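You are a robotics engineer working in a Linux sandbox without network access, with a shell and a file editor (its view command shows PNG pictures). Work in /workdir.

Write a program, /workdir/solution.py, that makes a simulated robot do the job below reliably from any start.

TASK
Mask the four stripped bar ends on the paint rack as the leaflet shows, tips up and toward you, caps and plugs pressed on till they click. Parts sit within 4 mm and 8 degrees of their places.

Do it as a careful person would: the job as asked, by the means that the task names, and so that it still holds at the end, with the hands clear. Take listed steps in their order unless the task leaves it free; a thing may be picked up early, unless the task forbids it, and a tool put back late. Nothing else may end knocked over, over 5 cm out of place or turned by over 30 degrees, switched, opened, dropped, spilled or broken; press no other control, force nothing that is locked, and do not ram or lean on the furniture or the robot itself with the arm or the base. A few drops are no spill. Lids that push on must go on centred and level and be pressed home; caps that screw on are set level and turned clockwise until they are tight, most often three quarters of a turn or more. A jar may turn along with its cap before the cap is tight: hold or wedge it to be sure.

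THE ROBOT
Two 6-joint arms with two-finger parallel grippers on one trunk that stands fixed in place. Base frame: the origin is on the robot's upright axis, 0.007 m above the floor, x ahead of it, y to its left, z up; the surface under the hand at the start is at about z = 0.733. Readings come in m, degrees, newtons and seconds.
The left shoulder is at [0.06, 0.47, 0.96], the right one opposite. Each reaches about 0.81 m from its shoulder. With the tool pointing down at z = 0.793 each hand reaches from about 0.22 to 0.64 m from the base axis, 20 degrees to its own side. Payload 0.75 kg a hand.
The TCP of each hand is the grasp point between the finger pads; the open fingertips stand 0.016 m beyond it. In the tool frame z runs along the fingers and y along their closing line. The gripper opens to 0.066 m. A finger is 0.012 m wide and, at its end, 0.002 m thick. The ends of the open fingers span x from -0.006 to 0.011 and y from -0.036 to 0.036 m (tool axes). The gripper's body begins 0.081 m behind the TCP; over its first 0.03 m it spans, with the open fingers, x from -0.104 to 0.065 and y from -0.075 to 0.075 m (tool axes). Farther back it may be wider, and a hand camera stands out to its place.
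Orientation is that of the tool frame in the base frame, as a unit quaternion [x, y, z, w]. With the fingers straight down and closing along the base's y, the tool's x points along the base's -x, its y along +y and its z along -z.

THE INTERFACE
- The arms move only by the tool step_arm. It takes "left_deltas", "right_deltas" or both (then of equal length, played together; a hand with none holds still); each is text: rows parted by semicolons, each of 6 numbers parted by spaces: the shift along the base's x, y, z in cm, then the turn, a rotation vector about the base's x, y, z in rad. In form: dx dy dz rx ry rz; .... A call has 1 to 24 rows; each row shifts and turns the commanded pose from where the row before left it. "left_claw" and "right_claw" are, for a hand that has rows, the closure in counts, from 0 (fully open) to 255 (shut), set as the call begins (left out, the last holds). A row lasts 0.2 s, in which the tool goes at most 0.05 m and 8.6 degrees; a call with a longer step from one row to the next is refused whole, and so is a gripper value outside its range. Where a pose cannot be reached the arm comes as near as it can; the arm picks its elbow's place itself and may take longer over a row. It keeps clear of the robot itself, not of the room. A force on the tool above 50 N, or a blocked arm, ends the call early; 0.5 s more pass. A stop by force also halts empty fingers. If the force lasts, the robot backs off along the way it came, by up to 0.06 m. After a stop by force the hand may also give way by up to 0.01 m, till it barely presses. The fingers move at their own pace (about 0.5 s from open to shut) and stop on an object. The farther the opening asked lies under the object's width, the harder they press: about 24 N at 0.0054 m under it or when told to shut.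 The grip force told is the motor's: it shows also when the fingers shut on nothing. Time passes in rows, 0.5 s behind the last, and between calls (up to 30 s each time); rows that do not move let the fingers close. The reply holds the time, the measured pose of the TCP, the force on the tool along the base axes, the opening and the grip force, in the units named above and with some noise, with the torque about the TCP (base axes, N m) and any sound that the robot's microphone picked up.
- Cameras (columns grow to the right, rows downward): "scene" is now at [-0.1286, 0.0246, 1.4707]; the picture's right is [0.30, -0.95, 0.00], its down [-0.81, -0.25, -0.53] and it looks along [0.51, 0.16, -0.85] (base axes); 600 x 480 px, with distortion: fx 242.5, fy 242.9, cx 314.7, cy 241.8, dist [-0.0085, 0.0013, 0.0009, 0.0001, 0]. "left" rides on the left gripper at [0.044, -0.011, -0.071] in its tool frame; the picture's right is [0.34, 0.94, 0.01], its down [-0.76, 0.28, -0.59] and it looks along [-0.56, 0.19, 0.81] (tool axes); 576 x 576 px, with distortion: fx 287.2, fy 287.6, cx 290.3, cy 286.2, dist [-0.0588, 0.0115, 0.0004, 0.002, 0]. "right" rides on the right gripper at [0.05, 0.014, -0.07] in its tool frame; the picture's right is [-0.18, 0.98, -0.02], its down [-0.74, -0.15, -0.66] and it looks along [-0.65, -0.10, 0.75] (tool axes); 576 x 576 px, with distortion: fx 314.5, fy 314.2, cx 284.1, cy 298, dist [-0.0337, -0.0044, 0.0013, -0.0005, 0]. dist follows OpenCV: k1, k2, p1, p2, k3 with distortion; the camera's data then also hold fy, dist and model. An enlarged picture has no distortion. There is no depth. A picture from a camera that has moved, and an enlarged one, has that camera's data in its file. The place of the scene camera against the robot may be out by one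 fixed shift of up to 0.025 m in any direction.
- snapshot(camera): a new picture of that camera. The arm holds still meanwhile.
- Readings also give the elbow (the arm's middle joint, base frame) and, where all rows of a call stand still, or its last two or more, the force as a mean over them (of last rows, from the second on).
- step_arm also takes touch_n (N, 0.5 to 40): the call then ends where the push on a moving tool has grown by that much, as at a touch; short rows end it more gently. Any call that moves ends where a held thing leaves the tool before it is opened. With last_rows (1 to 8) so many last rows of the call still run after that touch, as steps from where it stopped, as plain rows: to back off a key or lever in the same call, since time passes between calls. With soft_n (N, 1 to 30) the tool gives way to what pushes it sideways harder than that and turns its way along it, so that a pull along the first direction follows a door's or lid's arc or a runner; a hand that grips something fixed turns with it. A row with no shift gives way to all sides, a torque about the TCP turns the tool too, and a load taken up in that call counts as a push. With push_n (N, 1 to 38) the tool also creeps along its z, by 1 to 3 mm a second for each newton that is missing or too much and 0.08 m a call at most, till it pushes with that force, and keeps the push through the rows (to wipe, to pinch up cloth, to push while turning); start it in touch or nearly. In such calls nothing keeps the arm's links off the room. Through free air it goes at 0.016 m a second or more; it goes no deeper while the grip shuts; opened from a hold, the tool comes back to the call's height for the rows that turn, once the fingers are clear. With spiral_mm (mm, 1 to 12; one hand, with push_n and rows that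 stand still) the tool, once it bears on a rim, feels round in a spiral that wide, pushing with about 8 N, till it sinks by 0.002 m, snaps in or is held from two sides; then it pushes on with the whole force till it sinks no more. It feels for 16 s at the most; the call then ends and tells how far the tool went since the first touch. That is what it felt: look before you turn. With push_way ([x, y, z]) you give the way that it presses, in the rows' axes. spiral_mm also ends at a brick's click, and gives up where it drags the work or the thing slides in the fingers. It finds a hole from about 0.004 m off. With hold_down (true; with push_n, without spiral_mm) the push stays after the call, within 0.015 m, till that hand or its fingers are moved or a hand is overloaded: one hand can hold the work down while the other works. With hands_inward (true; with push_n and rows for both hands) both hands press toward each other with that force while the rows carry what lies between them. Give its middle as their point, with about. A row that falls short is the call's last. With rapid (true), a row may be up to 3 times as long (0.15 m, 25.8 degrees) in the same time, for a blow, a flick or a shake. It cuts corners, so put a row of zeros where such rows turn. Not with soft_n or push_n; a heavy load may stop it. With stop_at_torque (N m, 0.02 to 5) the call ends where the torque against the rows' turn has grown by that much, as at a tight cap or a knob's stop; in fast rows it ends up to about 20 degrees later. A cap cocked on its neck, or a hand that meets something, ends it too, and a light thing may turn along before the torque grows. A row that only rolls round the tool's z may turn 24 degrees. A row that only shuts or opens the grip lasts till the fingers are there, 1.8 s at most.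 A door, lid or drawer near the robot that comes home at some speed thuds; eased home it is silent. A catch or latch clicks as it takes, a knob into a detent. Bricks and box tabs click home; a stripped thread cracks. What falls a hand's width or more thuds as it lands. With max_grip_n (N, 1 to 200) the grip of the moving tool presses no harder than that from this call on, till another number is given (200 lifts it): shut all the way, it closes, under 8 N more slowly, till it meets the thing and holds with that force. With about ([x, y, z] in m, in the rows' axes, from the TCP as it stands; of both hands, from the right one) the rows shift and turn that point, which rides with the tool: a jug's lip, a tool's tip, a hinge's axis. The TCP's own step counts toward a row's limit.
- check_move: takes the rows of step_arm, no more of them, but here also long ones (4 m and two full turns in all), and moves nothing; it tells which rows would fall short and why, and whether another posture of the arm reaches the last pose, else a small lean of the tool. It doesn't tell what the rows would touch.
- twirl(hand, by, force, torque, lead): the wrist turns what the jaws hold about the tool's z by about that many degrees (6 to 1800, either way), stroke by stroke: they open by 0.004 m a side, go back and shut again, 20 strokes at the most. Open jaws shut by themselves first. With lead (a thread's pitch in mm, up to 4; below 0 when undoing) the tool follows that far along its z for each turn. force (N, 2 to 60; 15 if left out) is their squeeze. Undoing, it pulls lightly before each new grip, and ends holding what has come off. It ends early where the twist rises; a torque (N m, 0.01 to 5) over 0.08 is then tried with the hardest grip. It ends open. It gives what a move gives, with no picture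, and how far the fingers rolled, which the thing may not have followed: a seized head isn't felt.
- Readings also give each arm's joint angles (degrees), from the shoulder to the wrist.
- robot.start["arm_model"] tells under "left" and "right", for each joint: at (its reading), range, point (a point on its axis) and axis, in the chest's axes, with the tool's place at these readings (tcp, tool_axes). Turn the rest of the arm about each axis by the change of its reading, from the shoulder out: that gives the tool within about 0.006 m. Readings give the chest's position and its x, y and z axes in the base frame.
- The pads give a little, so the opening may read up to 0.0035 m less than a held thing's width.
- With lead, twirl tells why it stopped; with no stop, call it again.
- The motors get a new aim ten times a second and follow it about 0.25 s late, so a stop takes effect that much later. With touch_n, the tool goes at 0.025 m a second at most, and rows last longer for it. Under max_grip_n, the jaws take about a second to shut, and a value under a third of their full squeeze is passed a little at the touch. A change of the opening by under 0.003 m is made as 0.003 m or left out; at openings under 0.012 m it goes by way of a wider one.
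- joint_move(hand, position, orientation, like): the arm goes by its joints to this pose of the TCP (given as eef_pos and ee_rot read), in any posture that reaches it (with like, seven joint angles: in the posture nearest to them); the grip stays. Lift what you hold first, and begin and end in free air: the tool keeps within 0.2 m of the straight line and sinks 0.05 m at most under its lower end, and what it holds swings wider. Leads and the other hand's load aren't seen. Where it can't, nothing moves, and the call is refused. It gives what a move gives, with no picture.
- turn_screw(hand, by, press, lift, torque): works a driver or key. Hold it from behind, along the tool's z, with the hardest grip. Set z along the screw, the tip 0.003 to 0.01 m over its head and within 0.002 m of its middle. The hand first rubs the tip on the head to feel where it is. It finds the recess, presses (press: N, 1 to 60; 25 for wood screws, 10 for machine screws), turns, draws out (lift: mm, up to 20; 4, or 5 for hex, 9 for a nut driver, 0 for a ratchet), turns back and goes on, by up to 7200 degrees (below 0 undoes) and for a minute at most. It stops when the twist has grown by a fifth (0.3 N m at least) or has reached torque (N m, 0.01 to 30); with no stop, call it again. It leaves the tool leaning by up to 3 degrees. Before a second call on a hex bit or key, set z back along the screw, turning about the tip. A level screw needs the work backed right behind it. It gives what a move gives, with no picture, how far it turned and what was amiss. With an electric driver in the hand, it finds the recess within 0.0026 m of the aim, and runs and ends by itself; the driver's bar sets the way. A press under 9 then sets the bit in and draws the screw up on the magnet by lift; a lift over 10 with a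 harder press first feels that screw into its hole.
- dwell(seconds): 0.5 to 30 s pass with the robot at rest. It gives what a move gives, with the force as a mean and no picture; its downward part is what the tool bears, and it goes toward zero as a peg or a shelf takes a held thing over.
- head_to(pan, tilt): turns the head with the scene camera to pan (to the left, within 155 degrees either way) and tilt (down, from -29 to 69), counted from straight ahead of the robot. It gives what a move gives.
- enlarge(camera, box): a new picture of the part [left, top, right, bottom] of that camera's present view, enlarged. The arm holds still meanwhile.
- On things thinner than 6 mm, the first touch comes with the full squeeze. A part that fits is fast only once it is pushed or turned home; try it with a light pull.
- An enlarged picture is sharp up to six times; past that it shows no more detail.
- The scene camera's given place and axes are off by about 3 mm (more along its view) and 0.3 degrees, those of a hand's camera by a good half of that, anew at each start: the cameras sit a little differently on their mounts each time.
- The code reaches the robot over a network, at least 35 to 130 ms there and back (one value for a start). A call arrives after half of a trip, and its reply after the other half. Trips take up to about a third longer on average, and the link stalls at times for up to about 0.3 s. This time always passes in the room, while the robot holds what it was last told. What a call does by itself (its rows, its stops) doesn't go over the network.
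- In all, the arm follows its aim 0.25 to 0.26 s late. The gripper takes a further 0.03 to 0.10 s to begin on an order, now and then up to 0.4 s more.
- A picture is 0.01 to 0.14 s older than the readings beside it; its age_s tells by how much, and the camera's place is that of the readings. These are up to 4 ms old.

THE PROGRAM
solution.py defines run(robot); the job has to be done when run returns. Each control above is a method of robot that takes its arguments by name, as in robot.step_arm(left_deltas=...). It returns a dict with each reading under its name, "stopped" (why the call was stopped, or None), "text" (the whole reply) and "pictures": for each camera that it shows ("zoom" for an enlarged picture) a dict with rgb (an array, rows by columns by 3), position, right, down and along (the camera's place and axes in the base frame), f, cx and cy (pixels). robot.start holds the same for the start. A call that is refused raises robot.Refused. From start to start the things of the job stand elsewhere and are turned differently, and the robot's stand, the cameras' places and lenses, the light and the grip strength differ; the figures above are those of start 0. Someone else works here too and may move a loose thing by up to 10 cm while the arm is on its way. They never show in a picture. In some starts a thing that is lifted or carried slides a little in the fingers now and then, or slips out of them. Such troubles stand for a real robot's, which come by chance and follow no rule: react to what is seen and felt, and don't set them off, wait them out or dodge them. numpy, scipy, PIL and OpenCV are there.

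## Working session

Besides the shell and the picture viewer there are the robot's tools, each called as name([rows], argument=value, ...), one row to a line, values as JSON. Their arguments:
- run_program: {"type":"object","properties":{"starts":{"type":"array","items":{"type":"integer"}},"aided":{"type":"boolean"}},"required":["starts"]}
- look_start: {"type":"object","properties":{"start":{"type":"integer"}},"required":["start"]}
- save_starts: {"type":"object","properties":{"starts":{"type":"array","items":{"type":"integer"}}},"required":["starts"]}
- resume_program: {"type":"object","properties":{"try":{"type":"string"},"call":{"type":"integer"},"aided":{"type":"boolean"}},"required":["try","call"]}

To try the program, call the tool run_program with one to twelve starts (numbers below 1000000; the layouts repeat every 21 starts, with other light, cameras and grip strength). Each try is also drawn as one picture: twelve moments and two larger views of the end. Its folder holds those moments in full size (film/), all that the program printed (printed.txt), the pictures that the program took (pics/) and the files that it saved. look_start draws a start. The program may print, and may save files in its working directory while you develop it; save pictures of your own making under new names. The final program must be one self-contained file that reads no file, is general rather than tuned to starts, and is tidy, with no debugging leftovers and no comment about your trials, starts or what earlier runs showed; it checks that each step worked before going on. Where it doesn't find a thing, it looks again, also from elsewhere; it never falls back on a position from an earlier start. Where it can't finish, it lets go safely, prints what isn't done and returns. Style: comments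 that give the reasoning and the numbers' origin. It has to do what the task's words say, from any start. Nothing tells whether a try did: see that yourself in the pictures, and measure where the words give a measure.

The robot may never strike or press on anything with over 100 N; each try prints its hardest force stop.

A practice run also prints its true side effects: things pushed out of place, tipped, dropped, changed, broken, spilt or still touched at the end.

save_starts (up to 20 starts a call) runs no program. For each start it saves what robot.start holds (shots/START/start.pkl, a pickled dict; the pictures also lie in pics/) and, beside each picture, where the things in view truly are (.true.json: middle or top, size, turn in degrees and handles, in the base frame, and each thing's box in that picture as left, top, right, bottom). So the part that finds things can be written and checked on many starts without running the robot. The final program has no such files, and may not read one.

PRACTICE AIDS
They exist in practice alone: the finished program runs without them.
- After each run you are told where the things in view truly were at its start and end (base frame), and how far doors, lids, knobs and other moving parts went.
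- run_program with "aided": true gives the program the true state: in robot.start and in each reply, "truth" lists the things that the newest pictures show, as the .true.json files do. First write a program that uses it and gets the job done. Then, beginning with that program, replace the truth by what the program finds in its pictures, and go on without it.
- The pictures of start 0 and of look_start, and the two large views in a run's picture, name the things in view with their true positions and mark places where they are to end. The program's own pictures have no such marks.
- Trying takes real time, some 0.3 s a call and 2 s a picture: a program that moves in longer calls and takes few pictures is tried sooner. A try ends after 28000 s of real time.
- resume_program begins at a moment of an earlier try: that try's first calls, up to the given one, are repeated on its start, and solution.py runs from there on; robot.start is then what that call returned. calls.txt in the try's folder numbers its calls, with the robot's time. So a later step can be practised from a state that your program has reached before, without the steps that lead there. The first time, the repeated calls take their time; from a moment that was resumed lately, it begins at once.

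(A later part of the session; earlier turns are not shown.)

```bash
cd /workdir && cat src/a_base.py src/b_shape.py src/c_robot.py
```

```text
from collections import Counter, namedtuple
from contextlib import suppress
from itertools import combinations, permutations, product

import cv2
import numpy as np
from scipy.linalg import block_diag
from scipy.spatial import ConvexHull, cKDTree
from scipy.spatial.transform import Rotation

MM = 1e-3
DEG = np.pi / 180
EX, EY, EZ = np.eye(3)


class Mishap(Exception):
    """A step did not go as planned; the job takes stock and tries again."""


# ---------------------------------------------------------------- geometry

def unit(v):
    return v / np.maximum(np.linalg.norm(v, axis=-1, keepdims=True), 1e-12)


def rot(vector):
    """Rotation matrix of a rotation vector."""
    return cv2.Rodrigues(np.array(vector, float))[0]


def rotvec(R):
    """Rotation vector of a rotation matrix."""
    return cv2.Rodrigues(np.ascontiguousarray(R[:3, :3]))[0].ravel()


def skew(v):
    return np.array([[0, -v[2], v[1]], [v[2], 0, -v[0]], [-v[1], v[0], 0]])


def frame(p=(0, 0, 0), R=np.eye(3)):
    T = np.eye(4)
    T[:3, :3], T[:3, 3] = R, p
    return T


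def inverse(T):
    return frame(-T[:3, :3].T @ T[:3, 3], T[:3, :3].T)


def apply(T, points):
    return points @ T[:3, :3].T + T[:3, 3]


def shifted(T, shift):
    return frame(T[:3, 3] + shift, T[:3, :3])


def nudged(T, twist):
    """T shifted by twist[:3] and turned about its own origin by twist[3:]."""
    return frame(T[:3, 3] + twist[:3], rot(twist[3:]) @ T[:3, :3])


def spun(pose, like):
    """The pose turned about its own z to be as near to `like` as it can."""
    y = unit(np.cross(pose[:3, 2], like[:3, 0]))
    return frame(pose[:3, 3], np.c_[np.cross(y, pose[:3, 2]), y, pose[:3, 2]])


def twist_between(A, B):
    """The twist that nudges A into B."""
    return np.concatenate([B[:3, 3] - A[:3, 3], rotvec(B[:3, :3] @ A[:3, :3].T)])


def lever(arm):
    """Carries a twist over to a point that lies `arm` away."""
    L = np.eye(6)
    L[:3, 3:] = -skew(arm)
    return L


def both(R):
    """Turns a twist's two halves by R."""
    B = np.zeros((6, 6))
    B[:3, :3] = B[3:, 3:] = R[:3, :3]
    return B


def spread(mm, degrees):
    """Covariance of a twist from its standard deviations."""
    return np.diag(np.r_[np.ones(3) * mm * MM, np.ones(3) * degrees * DEG] ** 2)


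def steps(first, last, longest):
    """Evenly spaced values from first to last, no farther apart than `longest`."""
    return np.linspace(first, last, int(abs(last - first) / longest) + 2)


def eased(path):
    """The path with its last step slowed down, so that nothing swings past its end."""
    return list(path[:-1]) + [path[-2] + (path[-1] - path[-2]) * part for part in (.6, .9, 1)]


def heading(v):
    return np.arctan2(v[..., 1], v[..., 0])


def angle_between(a, b):
    return np.arccos(np.clip(unit(a) @ unit(b), -1, 1))


def wrapped(angle):
    return (angle + np.pi) % (2 * np.pi) - np.pi


# ---------------------------------------------------------------- shapes

def behind_hull(planes, eye, points):
    """Which points a convex body (rows n, d with n.x + d <= 0) hides from the eye."""
    start = points @ planes[:, :3].T + planes[:, 3]
    rate = (eye - points) @ planes[:, :3].T + 1e-12
    cut = -start / rate
    return np.where(rate < 0, cut, 0).max(1, initial=0) < np.where(rate > 0, cut, 1).min(1, initial=1)


class Shape:
    """A thing's edges, and the tubes and blocks that can hide them. Built in mm, kept in m."""

    def __init__(self, spacing=2.5):
        self.spacing = spacing
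        self.edges = np.zeros((0, 7))  # point, tangent, radius (> 0: a cylinder's outline)
        self.tubes = np.zeros((0, 9))  # start, axis, length, outer and inner radius
        self.blocks = []
        self.skin = np.zeros((0, 3))   # surface points, 2 mm apart at most

    def _edge(self, points, tangents, radius=0.0):
        rows = np.c_[points * MM, tangents + 0 * points, np.full(len(points), radius * MM)]
        self.edges = np.vstack([self.edges, rows])

    def line(self, a, b, radius=0.0):
        a, b = np.array(a, float), np.array(b, float)
        n = max(1, round(np.linalg.norm(b - a) / self.spacing))
        self._edge(a + np.outer((np.arange(n) + .5) / n, b - a), unit(b - a), radius)
        return self

    def circles(self, *radius_height, origin=(0, 0, 0), axis=EZ):
        across = np.cross(EY, axis)
        for radius, height in radius_height:
            n = max(12, round(2 * np.pi * radius / self.spacing))
            angle = (np.arange(n) + .5)[:, None] * 2 * np.pi / n
            out = np.cos(angle) * across + np.sin(angle) * EY
            self._edge(origin + height * axis + radius * out, np.cross(axis, out))
        return self

    def tube(self, low, high, outer, inner=0.0, origin=(0, 0, 0), axis=EZ, outline=True):
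        a, b = origin + low * axis, origin + high * axis
        if outline:
            self.line(a, b, outer).line(b, a, outer)
        # A little undersize, so that a body doesn't hide its own edges.
        sizes = [high - low - .2, outer - .1, inner and inner + .1]
        self.tubes = np.vstack([self.tubes, np.r_[(a + .1 * axis) * MM, axis, np.array(sizes) * MM]])
        rings = [(outer, h) for h in steps(low, high, 2)]
        for radius, height in rings + [(r, h) for r in steps(inner, outer, 2)[:-1] for h in (low, high)]:
            angle = steps(0, 2 * np.pi, 2 / max(radius, .1))[1:, None]
            out = np.cos(angle) * np.cross(EY, axis) + np.sin(angle) * EY
            self.skin = np.vstack([self.skin, (origin + height * axis + radius * out) * MM])
        return self

    def block(self, half_x, half_y, height):
        corners = np.array([[1, 1, 0], [-1, 1, 0], [-1, -1, 0], [1, -1, 0]]) * [half_x, half_y, 0]
        for a, b in zip(corners, np.roll(corners, 1, 0)):
            self.line(a + height * EZ, b + height * EZ)  # the bottom edges are lost in shadow
        offsets = (.1 - np.array([half_x, half_y, height, half_x, half_y, 0])) * MM
        self.blocks.append(np.c_[np.vstack([np.eye(3), -np.eye(3)]), offsets])
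        top = [(x, y, height) for x in steps(-half_x, half_x, 2) for y in steps(-half_y, half_y, 2)]
        self.skin = np.vstack([self.skin, np.array(top) * MM])
        return self

    def hides(self, eye, points):
        """Which points this shape hides from the eye (all in the shape's frame)."""
        start, axis = self.tubes[:, :3], self.tubes[:, 3:6]
        length, outer, inner = self.tubes[:, 6:].T
        ray = eye - points
        along = points @ axis.T - (start * axis).sum(1)
        rate = ray @ axis.T + 1e-12
        a = (ray * ray).sum(1)[:, None] - rate ** 2 + 1e-12
        b = (points * ray).sum(1)[:, None] - ray @ start.T - along * rate
        c = ((points[:, None] - start) ** 2).sum(2) - along ** 2
        nearest, miss = -b / a, c - b * b / a
        in_wall = np.sqrt(np.maximum(outer ** 2 - miss, 0) / a)
        in_bore = np.sqrt(np.maximum(inner ** 2 - miss, 0) / a)
        ends = -along / rate, (length - along) / rate
        enter = np.maximum(np.maximum(np.minimum(*ends), nearest - in_wall), 0)
        leave = np.minimum(np.minimum(np.maximum(*ends), nearest + in_wall), 1)
        hidden = ((enter < leave) & ((enter < nearest - in_bore) | (leave > nearest + in_bore))).any(1)
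        for planes in self.blocks:
            hidden |= behind_hull(planes, eye, points)
        return hidden

    def edge_points(self, eye):
        points, tangents, radius = self.edges[:, :3], self.edges[:, 3:6], self.edges[:, 6:]
        toward = eye - points
        toward -= tangents * (toward * tangents).sum(1, keepdims=True)
        cos = np.minimum(radius / np.linalg.norm(toward, axis=1, keepdims=True), 1)
        toward = unit(toward)
        return points + radius * (cos * toward + np.sqrt(1 - cos ** 2) * np.cross(tangents, toward))

    def outline(self, eye):
        """Points and tangents of the edges that show from the eye."""
        points = self.edge_points(eye)
        shown = ~self.hides(eye, points)
        return points[shown], self.edges[shown, 3:6]


# Typical sizes in mm, measured on close-up pictures. Each part's origin is the middle of the end
# that goes first onto its seat, with z up. Their common scale is estimated anew each time.
RACK_HEIGHT, PIN_PITCH, PIN_HEIGHT = 15.5, 60.8, 26.3
SHOULDER, SPINDLE_HEIGHT, COLLAR_HEIGHT, RING_HEIGHT = 28.8, 70.3, 8.55, 22.8
CAP_HEIGHT, CAP_DEPTH, PLUG_HEIGHT, STEM, HOLDER_HEIGHT, PLUG_PITCH = 15.7, 8.3, 26.4, 10.7, 14.0, 45.1
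TUBE_RADIUS, TUBE_HEIGHT, BEND_START, BEND_RADIUS, BEND, TIP_LENGTH = 10.8, 11.6, 68.5, 39.0, 40 * DEG, 25.0
HOLE_FLOOR = 4.8  # a plug in its holder stands this high over the table
TIP_AXIS = np.array([np.cos(BEND), 0, np.sin(BEND)])
ORDER = ("spindle", "collar", "bar", "cap", "plug")  # the leaflet's steps 2 to 6
CLICKING = ("cap", "plug")
# How far each kind slides along its seat from first touch to home.
TRAVEL = {"spindle": PIN_HEIGHT - 1.5, "collar": SPINDLE_HEIGHT - SHOULDER, "cap": CAP_DEPTH, "plug": STEM,
          "bar": SPINDLE_HEIGHT - SHOULDER - COLLAR_HEIGHT}


def on_bend(angle):
    return np.array([BEND_START + BEND_RADIUS * np.sin(angle), 0, TUBE_HEIGHT + BEND_RADIUS * (1 - np.cos(angle))])


def pin_foot(number):
    return np.array([0, (number - 1.5) * PIN_PITCH, RACK_HEIGHT])


def make_shapes():
    spindle = Shape().circles((13.6, 0), (13.6, SHOULDER), (10.55, SHOULDER), (10.55, 68.2), (8.8, SPINDLE_HEIGHT))
    spindle.tube(0, SHOULDER, 13.6).tube(SHOULDER, 68.2, 10.55).tube(67, SPINDLE_HEIGHT, 8.8, outline=False)

    collar = Shape().circles((16, .2), (16, 8.35), (11.9, COLLAR_HEIGHT), (11, 7.6), (11, .95), (11.9, 0))
    collar.tube(.2, 8.35, 16, 11.9).tube(.95, 7.6, 16, 11, outline=False)

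    cap = Shape().circles((11.7, 0), (16.05, 0), (16.05, 13.6), (14.6, CAP_HEIGHT))
    cap.tube(0, 13.6, 16.05, 11.7).tube(CAP_DEPTH, CAP_HEIGHT, 14.6, outline=False)

    plug = Shape(2).circles((6.2, 0), (8.2, 1.9), (8.2, STEM), (10.85, STEM), (10.85, 24.9), (9.4, PLUG_HEIGHT))
    plug.tube(1.9, STEM, 8.2).tube(STEM, 24.9, 10.85)
    plug.tube(0, 3, 6.2, outline=False).tube(24, PLUG_HEIGHT, 9.4, outline=False)

    bar = Shape(3).circles((16, 0), (16, RING_HEIGHT), (10.95, RING_HEIGHT), (10.95, 0))
    bar.tube(0, RING_HEIGHT, 16, 10.95).tube(14, BEND_START, TUBE_RADIUS, origin=TUBE_HEIGHT * EZ, axis=EX)
    bar.tube(3, RING_HEIGHT - 3, 5.5, origin=-18 * EX, outline=False)  # the clamp's ears
    bend = [on_bend(angle) for angle in np.linspace(0, BEND, 5)]
    for a, b in zip(bend, bend[1:]):
        bar.tube(0, np.linalg.norm(b - a), TUBE_RADIUS, origin=a, axis=unit(b - a))
    bar.tube(0, TIP_LENGTH, TUBE_RADIUS, origin=bend[-1], axis=TIP_AXIS)
    bar.spacing = 1.6  # the mouth is what a plug is aimed by
    bar.circles((TUBE_RADIUS, TIP_LENGTH), (8.55, TIP_LENGTH), origin=bend[-1], axis=TIP_AXIS)

    rack = Shape(7).block(31.1, 122.2, RACK_HEIGHT)
    rack.spacing = 2.5
    for number in range(4):
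        rack.tube(0, PIN_HEIGHT - 1.5, 3.9, origin=pin_foot(number))
        rack.circles((3.9, PIN_HEIGHT - 1.5), (2.4, PIN_HEIGHT), origin=pin_foot(number))

    holder = Shape(5).block(17.6, 88.2, HOLDER_HEIGHT)
    return dict(spindle=spindle, collar=collar, bar=bar, cap=cap, plug=plug, rack=rack, holder=holder)


SHAPES = make_shapes()


# ---------------------------------------------------------------- the robot's body

# Link lengths and ranges are those of robot.start["arm_model"]. Of the seven readings the third
# never moves, and the left arm counts three of the others the other way round.
SIDES = ("left", "right")
SHOULDERS = {"left": np.array([.06, .47, .96]), "right": np.array([.06, -.47, .96])}
MIRROR = {"left": np.array([-1, 1, 1, -1, 1, -1]), "right": np.ones(6)}
UPPER_ARM, FOREARM, HAND = np.array([.0595, 0, .3]), .3, .2
JOINT_LOW = np.array([-175, -104, 2, -175, -105, -175]) * DEG
JOINT_HIGH = np.array([175, 70, 178, 175, 126, 175]) * DEG
WIDEST = .066


def arm_pose(side, q):
    """The tool's pose at these joint angles, and its twist per joint (6 x 6)."""
    waist = rot(EZ * q[0])
    elbow = SHOULDERS[side] + waist @ rot(EY * q[1]) @ UPPER_ARM
    forearm = waist @ rot(EY * (q[1] + q[2])) @ rot(EZ * q[3])
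    wrist = elbow + FOREARM * forearm[:, 2]
    R = forearm @ rot(EY * q[4]) @ rot(EZ * q[5])
    tcp = wrist + HAND * R[:, 2]
    axes = np.array([EZ, waist[:, 1], waist[:, 1], forearm[:, 2], forearm[:, 1], R[:, 2]])
    points = np.array([SHOULDERS[side], SHOULDERS[side], elbow, wrist, wrist, wrist])
    return frame(tcp, R), np.c_[np.cross(axes, tcp - points), axes].T


def arm_joints(side, tools, roll_near=0.0):
    """Joint angles (..., 6) for tool poses (..., 4, 4), elbow up; nan where out of reach.

    Of the wrist's two solutions, this is the one whose forearm roll is nearer to roll_near.
    """
    wrist = tools[..., :3, 3] - HAND * tools[..., :3, 2] - SHOULDERS[side]
    waist, out, up = heading(wrist), np.hypot(wrist[..., 0], wrist[..., 1]), wrist[..., 2]
    upper, crank = np.linalg.norm(UPPER_ARM), np.arctan2(UPPER_ARM[0], UPPER_ARM[2])
    cos = (out ** 2 + up ** 2 - upper ** 2 - FOREARM ** 2) / (2 * upper * FOREARM)
    bend = np.arccos(np.where(abs(cos) < 1, cos, np.nan))
    pitch = np.arctan2(out, up) - np.arctan2(FOREARM * np.sin(bend), upper + FOREARM * cos) + bend
    cw, sw, cp, sp = np.cos(waist), np.sin(waist), np.cos(pitch), np.sin(pitch)
    forearm = np.stack([cw * cp, sw * cp, -sp, -sw, cw, 0 * cw, cw * sp, sw * sp, cp], -1)
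    M = forearm.reshape(np.shape(waist) + (3, 3)) @ tools[..., :3, :3]
    sign = np.where(M[..., 0, 2] * np.cos(roll_near) + M[..., 1, 2] * np.sin(roll_near) < 0, -1, 1)
    return np.stack([waist, pitch - bend - crank, bend + crank,
                     np.arctan2(sign * M[..., 1, 2], sign * M[..., 0, 2]),
                     sign * np.arccos(np.clip(M[..., 2, 2], -1, 1)),
                     np.arctan2(sign * M[..., 2, 1], -sign * M[..., 2, 0])], -1)


def refined_joints(side, q, tool):
    """Joint readings come in tenths of a degree, a mm at the tool; the tool's pose is told finer."""
    T, J = arm_pose(side, q)
    weight = 1 / np.repeat([.1 * MM, .1 * DEG], 3)
    A = J * weight[:, None]
    return q + np.linalg.solve(A.T @ A + np.eye(6) / (.1 * DEG) ** 2, A.T @ (weight * twist_between(T, tool)))


def read_joints(reply, side):
    q = np.array(reply[side + "_joint angles"])[[0, 1, 3, 4, 5, 6]] * DEG * MIRROR[side]
    tool = frame(reply[side + "_eef_pos"], Rotation.from_quat(reply[side + "_ee_rot"]).as_matrix())
    return refined_joints(side, q, tool)


# One finger as a convex body, in mm in the tool frame, with y counted from its pad. This and the
# boxes of the hand (x, y and z ranges) were read off pictures of one hand taken by the other.
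FINGER_CORNERS = MM * np.array([(x, y, z) for z, xs, ys in (
    (15.7, (-2.5, 10), (0, 2)), (-35, (-20, 20), (5, 25)), (-55, (-26, 31), (7, 28)), (-75, (-19, 22), (7, 28)))
    for x in xs for y in ys])
FINGER = ConvexHull(FINGER_CORNERS)
HAND_BOXES = MM * np.array([
    [(-36, 31), (-77, 77), (-110, -75)],    # finger rail
    [(-60, 35), (-35, 35), (-200, -110)],   # motor and wrist
    [(-113, -60), (-25, 25), (-138, -93)],  # unused camera on the back of the hand
])


def behind_fingers(opening, eye, points):
    """Which points the two fingers hide from the eye (tool frame)."""
    pad = EY * opening / 2
    return (behind_hull(FINGER.equations, eye - pad, points - pad)
            | behind_hull(FINGER.equations, eye * [1, -1, 1] - pad, points * [1, -1, 1] - pad))
```

```bash
cd /workdir && cat src/d_picture.py src/f_search.py
```

```text
# ---------------------------------------------------------------- pictures

def edge_field(image):
    """Direction of the colour edge at each pixel, as (cos, sin) of twice its normal's angle.

    The length saturates toward 1 from about 2.5 grey levels a pixel, a few times the grain,
    so that faint and strong edges count alike and clutter averages out to zero.
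    """
    smooth = cv2.GaussianBlur(image.astype(np.float32), (0, 0), .8)
    gx = cv2.Sobel(smooth, -1, 1, 0, scale=1 / 8)
    gy = cv2.Sobel(smooth, -1, 0, 1, scale=1 / 8)
    xx, yy, xy = (cv2.transform(g, np.ones((1, 3))) for g in (gx * gx, gy * gy, gx * gy))
    norm = xx + yy + 3 * 2.5 ** 2
    return (xx - yy) / norm, 2 * xy / norm


def sample(image, pixels):
    """Image values at pixel positions of any shape (..., 2)."""
    grid = pixels.reshape(len(pixels), -1, 2).astype(np.float32)
    values = cv2.remap(image, grid, None, cv2.INTER_LINEAR, borderMode=cv2.BORDER_REPLICATE)
    return values.reshape(pixels.shape[:-1] + image.shape[2:])


def peaks(scores, floor, apart):
    """Local maxima above floor as (score, column, row), best first."""
    top = cv2.dilate(scores, np.ones((2 * apart + 1,) * 2))
    rows, columns = np.nonzero((scores >= top) & (scores > floor))
    return sorted(zip(scores[rows, columns], columns, rows), reverse=True)


def told_pose(data):
    """A camera's pose as the robot tells it (x right, y down, z along the view)."""
    u, _, vt = np.linalg.svd(np.c_[data["right"], data["down"], data["along"]])
    return frame(data["position"], u @ vt)


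class Picture:
    """An undistorted picture. Poses in here are a shape's pose in the camera's frame,
    with lengths divided by the things' common scale, which one picture cannot tell."""

    def __init__(self, camera, data):
        self.camera = camera
        self.rgb = np.ascontiguousarray(data["rgb"], np.uint8)
        self.smooth = cv2.GaussianBlur(self.rgb, (0, 0), .8)
        self.f = data["f"]
        self.centre = np.array([data["cx"], data["cy"]]) - .5  # counted from the first pixel's middle
        self.size = np.array(self.rgb.shape[1::-1])
        self.told = told_pose(data)
        self.covers = []  # what may hide things: owner, corners in the picture, test of points

    def project(self, points):
        return self.f * points[..., :2] / np.maximum(points[..., 2:], 1e-3) + self.centre

    def inside(self, pixels, border=4):
        return ((pixels > border) & (pixels < self.size - 1 - border)).all(-1)

    def shows(self, points, owner=None):
        """Which points (camera's frame) are in the picture and hidden by no other thing."""
        pixels = self.project(points)
        shown = self.inside(pixels) & (points[:, 2] > .01)
        for other, low, high, hides in self.covers:
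            near = shown & ((pixels > low) & (pixels < high)).all(1)
            if other is not owner and near.any():
                shown[near] = ~hides(points[near])
        return shown

    def outline(self, shape, pose, owner=None):
        """Visible edge points (shape's frame), their pixels and their normals in the picture."""
        points, tangents = shape.outline(inverse(pose)[:3, 3])
        placed = apply(pose, points)
        shown = self.shows(placed, owner)
        pixels = self.project(placed[shown])
        run = unit(self.project(placed[shown] + 1e-4 * tangents[shown] @ pose[:3, :3].T) - pixels)
        return points[shown], pixels, run[:, ::-1] * [1, -1]

    def shift_scores(self, pixels, normals, reach, pixels_per_mm):
        """How well an outline agrees with the picture's edges for each shift up to `reach` pixels.

        Works at 2 pixels a mm at most, where the models' small errors don't matter.
        Returns the scores and the size of their cells in pixels.
        """
        step = max(1.0, pixels_per_mm / 2)
        cells = int(reach / step) + 1
        origin = pixels.min(0) - (cells + 4) * step
        at = np.round((pixels - origin) / step).astype(int)
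        source = self.rgb if step < 2 else cv2.blur(self.rgb, (int(step) | 1,) * 2)
        patch = cv2.warpAffine(source, np.c_[np.eye(2) * step, origin], tuple(map(int, at.max(0) + cells + 5)),
                               flags=cv2.INTER_LINEAR | cv2.WARP_INVERSE_MAP, borderMode=cv2.BORDER_REPLICATE)
        cos, sin = edge_field(patch)
        scores = np.zeros((2 * cells + 1,) * 2, np.float32)
        for (u, v), (nx, ny) in zip(at.tolist(), normals.tolist()):
            window = slice(v - cells, v + cells + 1), slice(u - cells, u + cells + 1)
            scores += (nx * nx - ny * ny) * cos[window] + 2 * nx * ny * sin[window]
        return scores / len(at), step

    def nearest_edges(self, pixels, normals, reach, width):
        """Offset along each normal to the likeliest edge within reach, and that edge's clearness (0..1)."""
        offsets = np.arange(-int(reach) - 2, int(reach) + 3.0)
        along = np.linspace(-width, width, 5)[:, None] * (normals[:, None, None, ::-1] * [1, -1])
        strip = sample(self.smooth, pixels[:, None, None] + offsets[:, None, None] * normals[:, None, None] + along)
        profile = strip.mean(2)
        slope = np.linalg.norm(profile[:, 2:] - profile[:, :-2], axis=2) / 2
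        before, here, after = slope[:, :-2], slope[:, 1:-1], slope[:, 2:]
        offsets = offsets[2:-2]
        merit = ((here >= before) & (here > after)) * np.sqrt(here) * np.exp(-(offsets / reach) ** 2)
        pick = np.arange(len(pixels)), merit.argmax(1)
        before, here, after = before[pick], here[pick], after[pick]
        fraction = np.clip((after - before) / np.maximum(4 * here - 2 * before - 2 * after, 1e-6), -.5, .5)
        return offsets[pick[1]] + fraction, (merit[pick] > 0) * here ** 2 / (here ** 2 + 2.5 ** 2)

    def fit(self, shape, pose, freedom, owner=None):
        """Pull a nearly right pose onto the picture's edges; freedom is the covariance of its twist."""
        total = np.zeros(6)
        for slack in (2.2, 1.6, 1.2, 1.0, 1.0):
            points, pixels, normals = self.outline(shape, pose, owner)
            if len(points) < 12:
                return None
            placed = apply(pose, points)
            per_mm = self.f * MM / placed[:, 2].mean()
            # Edges scatter by about 0.4 pixels, and the models are good to about 0.1 mm.
            sigma = np.hypot(.4, .1 * per_mm)
            offset, clear = self.nearest_edges(pixels, normals, 3.5 * sigma * slack, max(1.0, per_mm))
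            pull = np.c_[normals * self.f, -(normals * (pixels - self.centre)).sum(1)] / placed[:, 2:]
            A = np.c_[pull, np.cross(placed - pose[:3, 3], pull)] / sigma
            offset /= sigma
            step = np.zeros(6)
            for soft in (3.0, 2.0, 1.5):
                weight = clear / (1 + ((offset - A @ step) / (soft * slack)) ** 2) ** 2
                information = A.T @ (A * weight[:, None])
                step = np.linalg.solve(np.eye(6) + freedom @ information, freedom @ A.T @ (weight * offset) - total)
            total += step
            pose = nudged(pose, step)
        left = offset - A @ step
        quality = np.mean(clear * np.exp(-(left / 1.5) ** 2 / 2))
        return Sighting(pose, information, A.T @ (weight * left), quality, len(points), placed.mean(0))

    def best_fit(self, shape, poses, reach, freedom, owner=None, tries=3):
        """The best fit from several rough poses, each of which may be off by `reach` across the view."""
        starts = []
        for pose in poses:
            points, pixels, normals = self.outline(shape, pose, owner)
            if len(points) >= 20:
                depth = apply(pose, points)[:, 2].mean()
                scores, step = self.shift_scores(pixels, normals, reach * self.f / depth, MM * self.f / depth)
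                _, score, _, cell = cv2.minMaxLoc(scores)
                shift = (np.array(cell) - len(scores) // 2) * step * depth / self.f
                starts.append((score * len(points) ** .25, shifted(pose, np.r_[shift, 0])))
        starts.sort(key=lambda start: -start[0])
        fits = [self.fit(shape, pose, freedom, owner) for _, pose in starts[:tries]]
        return max(filter(None, fits), key=lambda fit: fit.merit, default=None)


class Sighting:
    """A shape's fitted pose in one picture, with how firmly the picture holds each direction."""

    def __init__(self, pose, information, pull, quality, count, middle):
        self.pose = pose
        self.quality = quality                 # the share of its outline that lies on edges
        self.merit = quality * count ** .25  # the same, with a longer outline counting for more
        # Shading and blur shift all edges of an outline together, which no number of points
        # averages out: about 0.1 mm across the view, 0.7 % in distance and 0.5 degrees.
        bias = spread(.1, .5)
        bias[:3, :3] += np.outer(middle, middle) * .007 ** 2 + np.eye(3) * (middle @ middle) * 2e-4 ** 2
        carry = lever(pose[:3, 3] - middle)
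        damping = np.linalg.inv(np.eye(6) + information @ carry @ bias @ carry.T)
        information = damping @ information
        self.root = np.linalg.cholesky((information + information.T) / 2 + np.eye(6)).T
        self.rest = np.linalg.solve(self.root.T, damping @ pull)

    def misfit(self, pose):
        """How far a pose is from what was seen, in standard deviations (6 numbers)."""
        return self.rest - self.root @ twist_between(self.pose, pose)


# ---------------------------------------------------------------- finding things

# Hue (degrees) and saturation ranges, wide enough for the cameras' colour casts. Shape tells the
# parts apart; colour only rules out look-alikes such as the painted bar ends.
COLOURS = {"collar": ((150, 215), (.25, 1)), "cap": ((-5, 36), (.45, 1)), "plug": ((37, 70), (.45, 1)),
           "spindle": ((8, 55), (.15, .65)), "bar": ((-60, 300), (0, .3))}
# The circles on top of an upright part: their height and radii, and a radius with plain colour (mm).
TOP_CIRCLES = {"collar": (8.5, (16, 11.5), 14), "cap": (14, (15.5,), 7), "plug": (25.5, (10.3,), 5),
               "spindle": (69, (9.8,), 4), "bar": (RING_HEIGHT, (16, 11), 13.5)}


def has_colour(kind, rgb):
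    """Which of these colours (n x 3) a part of that kind may have."""
    hue, saturation, _ = cv2.cvtColor(np.float32(rgb).reshape(1, -1, 3) / 255, cv2.COLOR_RGB2HSV)[0].T
    hue = (hue + 60) % 360 - 60
    (hue_low, hue_high), (low, high) = COLOURS[kind]
    return (hue >= hue_low) & (hue <= hue_high) & (saturation >= low) & (saturation <= high)


def shows_colour(picture, thing, pose):
    """Whether the picture has a part's colour where it would show at this pose."""
    points = thing.shape.skin[::7]
    points = apply(pose, points[~thing.shape.hides(inverse(pose)[:3, 3], points)])
    pixels = picture.project(points[picture.shows(points, thing)])
    return len(pixels) > 0 and has_colour(thing.kind, sample(picture.smooth, pixels)).mean() > .5


def standing(kind, place, yaw=0.0):
    """The pose of a thing that stands upright at that place."""
    if kind == "bar":  # its ring is taller than its tube, so it tips forward a little
        return frame(place + .3 * MM * EZ, rot(EZ * yaw) @ rot(EY * 1.1 * DEG))
    return frame(place, rot(EZ * yaw))


class TopView:
    """A picture laid out on the table's plane, a pixel per mm; rows follow x and columns y."""
    CORNER, SIZE = np.array([.16, -.64]), (680, 1280)  # all that the arms can reach

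    def __init__(self, world, picture):
        self.world, self.picture, self.level = world, picture, world.table
        camera = world.camera(picture)[0]
        self.eye, back = camera[:3, 3], inverse(camera)
        lens = np.r_[np.c_[np.eye(2) * picture.f, picture.centre], [EZ]]
        plane = lens @ np.c_[back[:3, 1] * MM, back[:3, 0] * MM, apply(back, np.r_[self.CORNER, self.level])]
        self.rgb, self.covered = (
            cv2.warpPerspective(image, plane, self.SIZE[::-1], flags=cv2.INTER_LINEAR | cv2.WARP_INVERSE_MAP)
            for image in (picture.rgb, picture.rgb.any(2).astype(np.uint8)))
        self.field = edge_field(self.rgb)

    def magnification(self, height):
        return (self.eye[2] - self.level) / (self.eye[2] - self.level - height)

    def foot(self, column, row, height):
        """The place on the table under a point of that height which shows at this pixel."""
        shown = self.CORNER + np.array([row, column]) * MM
        return np.r_[self.eye[:2] + (shown - self.eye[:2]) / self.magnification(height), self.level]

    def pixels(self, points):
        shown = self.eye[:2] + (points[:, :2] - self.eye[:2]) * self.magnification(points[:, 2:] - self.level)
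        return (shown - self.CORNER)[:, ::-1] / MM

    def circles(self, kind):
        """Places where the top of an upright part of that kind seems to be, likeliest first."""
        height, radii, plain = TOP_CIRCLES[kind]
        height *= self.world.scale * MM
        size = self.world.scale * self.magnification(height)
        v, u = np.mgrid[-24:25, -24:25]
        ring = sum(np.exp(-(np.hypot(u, v) - radius * size) ** 2 / 1.5) for radius in radii)
        scores = sum(cv2.filter2D(channel, -1, wave(2 * np.arctan2(v, u)) * ring / ring.sum())
                     for channel, wave in zip(self.field, (np.cos, np.sin)))
        angle = np.arange(16) * np.pi / 8
        dimmest = .8 * np.median(self.rgb[self.covered > 0][::50]) if kind == "bar" else 0
        places = []
        for _, column, row in peaks(scores, .3, 4):
            colour = np.median(sample(self.rgb, [column, row] + plain * size * np.c_[np.cos(angle), np.sin(angle)]), 0)
            if has_colour(kind, colour)[0] and colour.min() >= dimmest:
                places.append(self.foot(column, row, height))
        return places

    def boards(self, half_x, half_y, height, yaws):
        """Places and yaws at which a board's top face (sizes in mm) seems to be, likeliest first."""
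        height *= self.world.scale * MM
        half_x, half_y = (round(half * self.world.scale * self.magnification(height) / 2) for half in (half_x, half_y))
        cos, sin = edge_field(cv2.resize(self.rgb, None, fx=.5, fy=.5, interpolation=cv2.INTER_AREA))
        found = []
        for yaw in yaws:
            turn = cv2.getRotationMatrix2D((cos.shape[1] / 2, cos.shape[0] / 2), yaw / DEG, 1)
            upright = cv2.warpAffine(np.float32(cos * np.cos(2 * yaw) - sin * np.sin(2 * yaw)), turn,
                                     cos.shape[::-1], flags=cv2.INTER_LINEAR | cv2.WARP_INVERSE_MAP)
            ends = cv2.dilate(cv2.blur(upright, (1, 2 * half_x + 1)), np.ones((1, 2)))
            sides = cv2.dilate(cv2.blur(-upright, (2 * half_y + 1, 1)), np.ones((2, 1)))
            edges = np.array([np.roll(ends, half_y, 1), np.roll(ends, -half_y, 1),
                              np.roll(sides, half_x, 0), np.roll(sides, -half_x, 0)])
            for score, column, row in peaks(edges.mean(0) + edges.min(0), .5, 10)[:3]:
                found.append((score, self.foot(*(2 * turn @ [column, row, 1] - .5), height), yaw))
        return [entry[1:] for entry in sorted(found, key=lambda entry: -entry[0])]


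def adopt(world, picture, thing, sighting, height=0.0):
    """Enter an upright thing, whose origin is that high over the table, where it was sighted."""
    pose, eye = world.from_picture(picture, sighting.pose), world.camera(picture)[0][:3, 3]
    ray = pose[:3, 3] - eye
    place = eye + ray * (world.table + height - eye[2]) / ray[2]
    world.put_on_table(thing, standing(thing.kind, place, heading(pose[:3, 0])))
    thing.known = bool(world.absorb(picture, {thing: sighting}))
    if thing.known:
        world.add_cover(picture, thing)


def search_freedom(world, pose):
    """How far a fit may stray from a rough pose: mostly along the view, while the scale is vague."""
    freedom = spread(2, 2)
    freedom[:3, :3] += np.outer(pose[:3, 3], pose[:3, 3]) * (.04 if len(world.known()) < 3 else .006) ** 2
    return freedom


def is_taken(world, place):
    return any(np.linalg.norm(world.pose(thing)[:3, 3] - place) < .015 for thing in world.known() if thing.kind in ORDER)


def find_at(world, picture, kind, places, height=0.0):
    """Enter the missing parts of a kind at those of the places where one shows best."""
    found = []
    for place in places:
        if not is_taken(world, place):
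            yaws = np.arange(0, 360, 3) * DEG if kind == "bar" else [0]
            poses = [world.to_picture(picture, standing(kind, place, yaw)) for yaw in yaws]
            sighting = picture.best_fit(SHAPES[kind], poses, 3 * MM, search_freedom(world, poses[0]))
            if sighting and sighting.quality > (.42 if kind == "bar" else .52):
                found.append((sighting, place))
    for sighting, place in sorted(found, key=lambda entry: -entry[0].quality):
        if world.missing(kind) and not is_taken(world, place):
            adopt(world, picture, world.missing(kind)[0], sighting, height)


def find_upright(world, picture):
    """Search a picture for the boards and upright parts whose places aren't known."""
    for kind in ("cap", "collar", "spindle", "bar"):
        if world.missing(kind):
            find_at(world, picture, kind, TopView(world, picture).circles(kind)[:12 if kind == "bar" else 50])
    if not world.rack.known:  # it faces the robot
        boards = TopView(world, picture).boards(31.1, 122.2, RACK_HEIGHT, np.arange(-36, 37, 1.2) * DEG)
        find_board(world, picture, world.rack, [standing("rack", *board) for board in boards[:12]])
    holes = np.outer([-1.5, -.5, .5, 1.5], EY * PLUG_PITCH * world.scale * MM)
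    if not world.holder.known:  # it is under a row of plugs, or at any angle under a last one
        tops = TopView(world, picture).circles("plug")[:10]
        rows = [(a, heading(b - a) + np.pi / 2) for a, b in combinations(tops, 2)
                if abs(np.linalg.norm(b - a) / (PLUG_PITCH * world.scale * MM) - [1, 2, 3]).min() < .12]
        rows = rows or product(tops[:2], np.arange(0, 180, 2) * DEG)
        find_board(world, picture, world.holder, [standing("holder", *row) @ frame(hole) for row in rows for hole in holes])
    if world.holder.known and world.missing("plug"):
        floor = HOLE_FLOOR * world.scale * MM
        find_at(world, picture, "plug", apply(world.pose(world.holder), holes + EZ * floor), floor)


def find_board(world, picture, thing, poses):
    poses = [world.to_picture(picture, pose) for pose in poses]
    sighting = poses and picture.best_fit(thing.shape, poses, 3 * MM, search_freedom(world, poses[0]), tries=5)
    if sighting and sighting.quality > .4:
        adopt(world, picture, thing, sighting)


def stitched(tiles):
    """One picture's data from enlarged parts of the same view."""
    f = tiles[0]["f"]
    corners = np.array([(np.array(corner) - (tile["cx"], tile["cy"])) * f / tile["f"]
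                        for tile in tiles for corner in ((0, 0), np.shape(tile["rgb"])[1::-1])])
    centre, size = -corners.min(0), tuple(int(n) for n in np.ptp(corners, axis=0))
    rgb = np.zeros(size[::-1] + (3,), np.uint8)
    for tile in tiles:
        zoom = f / tile["f"]
        place = np.c_[np.eye(2) * zoom, centre - zoom * np.array([tile["cx"], tile["cy"]])]
        source = np.ascontiguousarray(tile["rgb"], np.uint8)
        core = np.pad(np.ones(np.subtract(source.shape[:2], 6), np.uint8), 3)
        inner = cv2.warpAffine(core, place, size, flags=cv2.INTER_NEAREST) > 0
        rgb[inner] = cv2.warpAffine(source, place, size, flags=cv2.INTER_CUBIC)[inner]
    return dict(tiles[0], rgb=rgb, cx=centre[0], cy=centre[1])
```

```bash
cd /workdir && cat src/e_world.py
```

```text
# ---------------------------------------------------------------- what is known

class Thing:
    def __init__(self, kind, slot):
        self.kind, self.shape, self.slot = kind, SHAPES[kind], slot
        self.turn = np.eye(3)  # the orientation that its slot's small turn is counted from
        self.hand = None       # the side that holds it; its slot is then in that tool's frame
        self.seat = None       # the number of the pin that it is mounted over
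        self.home = False      # seen to be all the way on
        self.known = False


class World:
    """One Kalman filter over the arms' and cameras' errors and the poses of all things.

    The true tool lies degrees away from its reading, but nearly all of that is a fixed offset of
    each joint, which pictures of known things reveal. The rest, the "wobble", is remembered only
    as long as the hand stays near the same place.
    """
    OFFSETS = {"left": slice(0, 6), "right": slice(6, 12)}
    WOBBLE = {"left": slice(12, 18), "right": slice(18, 24)}
    MOUNT = {"left": slice(24, 30), "right": slice(30, 36), "scene": slice(36, 42)}
    TABLE, SCALE = 42, 43
    WOBBLE_SPREAD = spread(.5, .12)

    def __init__(self, start):
        kinds = ["rack", "holder"] + 4 * list(ORDER)
        self.things = [Thing(kind, slice(44 + 6 * i, 50 + 6 * i)) for i, kind in enumerate(kinds)]
        self.rack, self.holder = self.things[:2]
        self.joints, self.opening, self.last_look = {}, {}, {}
        self.at_pin, self.snaps, self.pops = None, Counter(), Counter()  # sounds, by the pin being worked at
        self.read(start)
        self.mounts = {side: inverse(arm_pose(side, self.joints[side])[0]) @ told_pose(start["pictures"][side])
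                       for side in SIDES}  # each hand camera's pose in its tool's frame, as told
        self.x = np.zeros(44 + 6 * len(kinds))
        self.x[[self.TABLE, self.SCALE]] = .74, 1.01
        self.P = np.zeros((len(self.x),) * 2)
        # The spreads are a little wider than the errors that the robot's description names.
        for side in SIDES:
            self.loosen(self.OFFSETS[side], np.diag(np.array([.8, .5, .5, 2.5, 1.5, 2]) * DEG) ** 2)
            self.loosen(self.WOBBLE[side], self.WOBBLE_SPREAD)
            self.loosen(self.MOUNT[side], spread(1.6, .2))
        self.loosen(self.MOUNT["scene"], spread(14, 1.2))
        self.P[self.TABLE, self.TABLE], self.P[self.SCALE, self.SCALE] = .012 ** 2, .06 ** 2

    @property
    def table(self):
        return self.x[self.TABLE]

    @property
    def scale(self):
        return self.x[self.SCALE]

    def known(self, kind=None):
        return [thing for thing in self.things if thing.known and kind in (None, thing.kind)]

    def missing(self, kind):
        return [thing for thing in self.things if thing.kind == kind and not thing.known]

    def held(self, side):
        return next((thing for thing in self.known() if thing.hand == side), None)

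    def read(self, reply):
        for side in SIDES:
            self.joints[side], self.opening[side] = read_joints(reply, side), reply[side + "_grip_width"]
        self.hear(reply)

    def hear(self, reply):
        """A cap or plug snaps as it takes, and pops if it comes loose again."""
        heard = str(reply.get("heard"))
        self.snaps[self.at_pin] += heard.count("snap") + heard.count("click")
        self.pops[self.at_pin] += heard.count("pop")

    def clicks_owed(self, number):
        """How many of the cap and plug over this pin are not known to be fast."""
        return sum(bool(self.mounted(kind, number)) for kind in CLICKING) - self.snaps[number] + self.pops[number]

    def loosen(self, slot, covariance):
        self.P[slot, slot] += covariance

    # Each of the next four returns a pose and its twist per entry of the state.

    def tool(self, side):
        T, per_joint = arm_pose(side, self.joints[side] + self.x[self.OFFSETS[side]])
        J = np.zeros((6, len(self.x)))
        J[:, self.OFFSETS[side]], J[:, self.WOBBLE[side]] = per_joint, np.eye(6)
        return nudged(T, self.x[self.WOBBLE[side]]), J

    def _carried(self, side, local, slot):
        tool, J = self.tool(side) if side else (np.eye(4), np.zeros((6, len(self.x))))
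        T = tool @ nudged(local, self.x[slot])
        J = lever(T[:3, 3] - tool[:3, 3]) @ J
        J[:, slot] = both(tool)
        return T, J

    def camera(self, picture):
        name = picture.camera
        if name == "scene":
            return self._carried(None, picture.told, self.MOUNT[name])
        return self._carried(name, self.mounts[name], self.MOUNT[name])

    def locate(self, thing):
        return self._carried(thing.hand, frame(R=thing.turn), thing.slot)

    def pose(self, thing):
        return self.locate(thing)[0]

    def skin(self, shape, pose):
        return apply(pose, shape.skin * self.scale)

    def _relative(self, viewer, thing):
        (A, JA), (B, JB) = viewer, self.locate(thing)
        return inverse(A) @ B, both(A.T) @ (JB - lever(B[:3, 3] - A[:3, 3]) @ JA)

    def expected(self, picture, thing):
        """The thing's pose as the picture should show it, and its twist per entry of the state."""
        T, J = self._relative(self.camera(picture), thing)
        T[:3, 3] /= self.scale
        J[:3, self.SCALE] -= T[:3, 3]
        J[:3] /= self.scale
        return T, J

    def to_picture(self, picture, pose):
        T = inverse(self.camera(picture)[0]) @ pose
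        return frame(T[:3, 3] / self.scale, T[:3, :3])

    def from_picture(self, picture, pose):
        return self.camera(picture)[0] @ frame(pose[:3, 3] * self.scale, pose[:3, :3])

    def mounted(self, kind, number):
        return next((thing for thing in self.known(kind) if thing.seat == number), None)

    def loose(self, kind):
        return [thing for thing in self.known(kind) if thing.seat is None]

    def open_seats(self, kind):
        return [number for number in range(4) if not self.mounted(kind, number)]

    def seat_on(self, kind, number):
        """What a part is mounted on, and its pose in that thing's frame (unscaled)."""
        if kind == "spindle":
            return self.rack, frame((pin_foot(number) + (PIN_HEIGHT - TRAVEL[kind]) * EZ) * MM)
        if kind == "plug":
            home = on_bend(BEND) + (TIP_LENGTH - STEM) * TIP_AXIS
            return self.mounted("bar", number), frame(home * MM, rot(EY * (np.pi / 2 - BEND)))
        return self.mounted("spindle", number), frame(EZ * (SPINDLE_HEIGHT - TRAVEL[kind]) * MM, rot(EZ * np.pi))

    def seat(self, kind, number):
        """A part's pose when it is home. What isn't mounted yet is taken to be in its place."""
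        base, local = self.seat_on(kind, number)
        under = self.pose(base) if base else self.seat("bar" if kind == "plug" else "spindle", number)
        pose = under @ frame(local[:3, 3] * self.scale, local[:3, :3])
        # A bar end is square to the rack, whichever way its spindle is turned.
        return spun(pose, self.pose(self.rack) @ local) if kind == "bar" else pose

    def proud(self, thing):
        """How far a mounted part is short of home."""
        return (inverse(self.seat(thing.kind, thing.seat)) @ self.pose(thing))[2, 3]

    def skew(self, bar):
        """The angle by which a mounted bar end is off square."""
        return heading((inverse(self.seat("bar", bar.seat)) @ self.pose(bar))[:3, 0])

    def _put(self, thing, pose, J, noise, hand=None):
        """Forget where the thing was. J tells what its new pose depends on."""
        linked = J @ self.P
        self.P[thing.slot], self.P[:, thing.slot] = linked, linked.T
        self.P[thing.slot, thing.slot] = linked @ J.T + noise
        self.x[thing.slot] = np.r_[pose[:3, 3], 0, 0, 0]
        thing.turn, thing.hand, thing.seat, thing.home, thing.known = pose[:3, :3].copy(), hand, None, False, True

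    def put_on_table(self, thing, pose, doubt=30.0, lies_flat=True):
        J = np.zeros((6, len(self.x)))
        J[2, self.TABLE] = 1
        lift, tilt = (.2, .3) if lies_flat else (3, 6)
        self._put(thing, pose, J, spread([doubt, doubt, lift], [tilt, tilt, 3]))

    def put_on(self, thing, base, local, noise):
        """The thing sits on another, at `local` (unscaled) in that one's frame."""
        T, J = self.locate(base)
        arm = T[:3, :3] @ local[:3, 3]
        J = lever(arm * self.scale) @ J
        J[:3, self.SCALE] += arm
        self._put(thing, frame(T[:3, 3] + arm * self.scale, (T @ local)[:3, :3]), J, noise)

    def put_in_hand(self, thing, side, held, noise):
        """The pads centre and square the thing; along them it stays where it was seen."""
        J = self._relative(self.tool(side), thing)[1]
        self._put(thing, held, J * np.array([1, 0, 1, 0, 1, 0])[:, None], noise, side)

    def put_on_seat(self, thing, number, proud=0.0):
        """The part is on its seat, about that far short of home. All these fits have some play."""
        base, local = self.seat_on(thing.kind, number)
        local = spun(local, inverse(self.pose(base)) @ self.pose(thing)) @ frame(EZ * proud / self.scale)
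        turn = both(self.pose(base) @ local)
        self.put_on(thing, base, local, turn @ spread([.4, .4, 1.5], [1.5, 1.5, 3]) @ turn.T)
        thing.seat = number

    def swing(self, number, angle):
        """What is mounted over a pin was turned about it."""
        pivot = self.seat("bar", number)
        for thing in self.known():
            if thing.seat == number:
                pose = pivot @ frame(R=rot(EZ * angle)) @ inverse(pivot) @ self.pose(thing)
                self.x[thing.slot], thing.turn = np.r_[pose[:3, 3], 0, 0, 0], pose[:3, :3]

    def jostle(self, number):
        """What is mounted over a pin was touched: it may have rocked in its play and swung round."""
        pivot = self.seat("bar", number)[:3, 3]
        J = np.zeros((len(self.x), 6))
        for thing in self.known():
            if thing.seat == number:
                J[thing.slot] = lever(self.pose(thing)[:3, 3] - pivot)
                self.loosen(thing.slot, spread(.3, .7))
        self.P += J @ spread(.3, [.8, .8, 3]) @ J.T

    def prepare(self, picture):
        """Let the wobble fade by the way gone since the last picture, and note what hides what."""
        side, picture.covers = picture.camera, []
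        if side != "scene":
            way = twist_between(self.last_look.get(side, np.eye(4)), picture.told)
            keep = np.exp(-np.linalg.norm(way / np.repeat([.15, 30 * DEG], 3)) - .02)
            self.last_look[side], slot = picture.told, self.WOBBLE[side]
            self.x[slot] *= keep
            self.P[slot] *= keep
            self.P[:, slot] *= keep
            self.loosen(slot, (1 - keep ** 2) * self.WOBBLE_SPREAD)
            mount, opening = nudged(self.mounts[side], self.x[self.MOUNT[side]]), self.opening[side]
            picture.covers.append((side, 0, picture.size,
                                   lambda points: behind_fingers(opening, mount[:3, 3], apply(mount, points))))
        for thing in self.known():
            self.add_cover(picture, thing)

    def add_cover(self, picture, thing):
        pose = self.expected(picture, thing)[0]
        pixels, back = picture.project(apply(pose, thing.shape.skin[::5])), inverse(pose)
        if picture.inside(pixels).any():
            picture.covers.append((thing, pixels.min(0) - 8, pixels.max(0) + 8,
                                   lambda points: thing.shape.hides(back[:3, 3], apply(back, points))))

    def absorb(self, picture, sightings):
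        """Update the state from {thing: sighting}; returns those that agree with all the rest."""
        if not sightings:
            return {}
        before = self.x.copy()
        weights = np.ones(len(sightings))
        for _ in range(4):
            rows = [(sighting, *self.expected(picture, thing)) for thing, sighting in sightings.items()]
            H = np.vstack([sighting.root @ J for sighting, _, J in rows])
            misfit = np.concatenate([sighting.misfit(T) for sighting, T, _ in rows]) + H @ (self.x - before)
            HP = H @ self.P
            gain = np.linalg.solve(HP @ H.T + np.diag(np.repeat(1 / weights, 6)), HP).T
            self.x = before + gain @ misfit
            squares = ((misfit - H @ (self.x - before)).reshape(-1, 6) ** 2).sum(1)
            weights = 1 / (1 + (squares / 25) ** 2)
        self.P -= gain @ HP
        self.P = (self.P + self.P.T) / 2
        return {thing: sighting for (thing, sighting), square in zip(sightings.items(), squares) if square < 80}

    def preview(self, side, q):
        """How the bearings of the things that a hand would see from these joint angles depend on the state."""
        now, self.joints[side] = self.joints[side], q
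        camera, mount = self._carried(side, self.mounts[side], self.MOUNT[side]), self.mounts[side]
        self.joints[side] = now
        things = self.known()
        places = apply(inverse(camera[0]), np.array([self.x[thing.slot][:3] for thing in things]))
        shown = ((places[:, 2] < .38) & (abs(places[:, :2]).max(1) < .75 * places[:, 2])
                 & ~behind_fingers(self.opening[side], mount[:3, 3], apply(mount, places)))
        return np.vstack([np.zeros((0, len(self.x)))] + [
            np.c_[np.eye(2), -places[i, :2] / places[i, 2]] @ self._relative(camera, things[i])[1][:3] / places[i, 2]
            for i in np.flatnonzero(shown)])

    def observe(self, picture, things, at_least=1):
        """Look for things where they are expected and learn from them; returns {thing: sighting}.

        While the camera's pose is vague only the small, round things match, and it takes several
        to be sure of them. They settle it, and a second round gets the long ones.
        """
        matched = self.match(picture, things)
        seen = self.absorb(picture, matched if len(matched) >= at_least else {})
        if seen:
            seen.update(self.absorb(picture, self.match(picture, [t for t in things if t not in seen])))
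        return seen

    def sight(self, picture, thing, poses, reach):
        """The best fit to a thing that is near one of these poses, if it is a convincing one."""
        poses = [self.to_picture(picture, pose) for pose in poses]
        sighting = picture.best_fit(thing.shape, poses, reach, spread(2, 3), thing, tries=4)
        if sighting and sighting.quality > .36 and shows_colour(picture, thing, sighting.pose):
            return sighting
        return None

    def in_view(self, picture, thing):
        """The thing's expected outline, if enough of it shows to know it by."""
        pose = self.expected(picture, thing)[0]
        if any(cover[0] is thing for cover in picture.covers) and picture.f * MM > .65 * pose[2, 3]:
            outline = picture.outline(thing.shape, pose, thing)
            if len(outline[0]) >= max(22, .1 * len(thing.shape.edges)):
                return outline
        return None

    def match(self, picture, things):
        entries, options, rows, noise = [], [], [], []
        for thing in things:
            outline = self.in_view(picture, thing)
            if outline is None:
                continue
            (points, pixels, normals), (pose, J) = outline, self.expected(picture, thing)
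            middle = apply(pose, points).mean(0)
            per_m = picture.f / middle[2]
            row = per_m * np.c_[np.eye(2), -middle[:2] / middle[2]] @ (lever(middle - pose[:3, 3]) @ J)[:3]
            reach = 3.5 * np.sqrt(np.diag(row @ self.P @ row.T).max()) + 2 * MM * per_m
            scores, step = picture.shift_scores(pixels, normals, min(reach, 90), MM * per_m)
            found = np.array(peaks(scores, .2, 2)[:6])
            if len(found):
                # A true outline scores 0.4 to 0.9 and clutter up to about 0.25.
                worth = 30 * (found[:, 0] - .15) * min(1, len(points) / 70) ** .5
                options.append(np.c_[worth, (found[:, 1:] - len(scores) // 2) * step])
                noise.append(np.linalg.inv(normals.T @ normals / len(normals) + .01 * np.eye(2)) * step ** 2)
                entries.append((thing, pose, J, per_m))
                rows.append(row)
        if not entries:
            return {}
        H = np.vstack(rows)
        S = H @ self.P @ H.T + block_diag(*noise)
        shifts = consistent_shifts(options, S, noise)
        if not shifts:
            return {}
        used = np.ravel([(2 * i, 2 * i + 1) for i in shifts])
        gain = np.linalg.solve(S[np.ix_(used, used)], H[used] @ self.P).T
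        change, P = gain @ np.concatenate(list(shifts.values())), self.P - gain @ H[used] @ self.P
        sightings = {}
        for i, shift in shifts.items():
            thing, pose, J, per_m = entries[i]
            start = shifted(nudged(pose, J @ change), np.r_[shift - rows[i] @ change, 0] / per_m)
            sighting = picture.fit(thing.shape, start, 2 * J @ P @ J.T + spread(.5, .7), thing)
            if sighting and sighting.quality > .33:
                sightings[thing] = sighting
        return sightings


def consistent_shifts(options, S, noise):
    """Choose at most one shift per thing, so that together they are likeliest.

    options holds rows (worth, du, dv) for each thing, S the joint covariance of all shifts.
    Each of the best rows is tried as a seed and then grown by whatever fits it best.
    """
    def grow(seed):
        mean, cov, chosen, total, offers = np.zeros(len(S)), S, {}, 0.0, seed
        while offers:
            gains = []
            for i, rows in offers.items():
                pair = slice(2 * i, 2 * i + 2)
                off, own = rows[:, 1:] - mean[pair], cov[pair, pair]
                gain = rows[:, 0] - (np.sum(off @ np.linalg.inv(own) * off, 1)
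                                     + np.log(np.linalg.det(own) / np.linalg.det(noise[i]))) / 2
                gains.append((gain.max(), i, gain.argmax()))
            gain, i, row = max(gains)
            if gain < 0:
                break
            pair, total, chosen[i] = slice(2 * i, 2 * i + 2), total + gain, offers[i][row, 1:]
            share = cov[:, pair] @ np.linalg.inv(cov[pair, pair])
            mean, cov = mean + share @ (chosen[i] - mean[pair]), cov - share @ cov[pair]
            offers = {j: rows for j, rows in enumerate(options) if j not in chosen}
        return total, chosen

    seeds = sorted(((row[0], i, j) for i, rows in enumerate(options) for j, row in enumerate(rows)), reverse=True)
    return max((grow({i: options[i][j:j + 1]}) for _, i, j in seeds[:8]), key=lambda result: result[0])[1]
```

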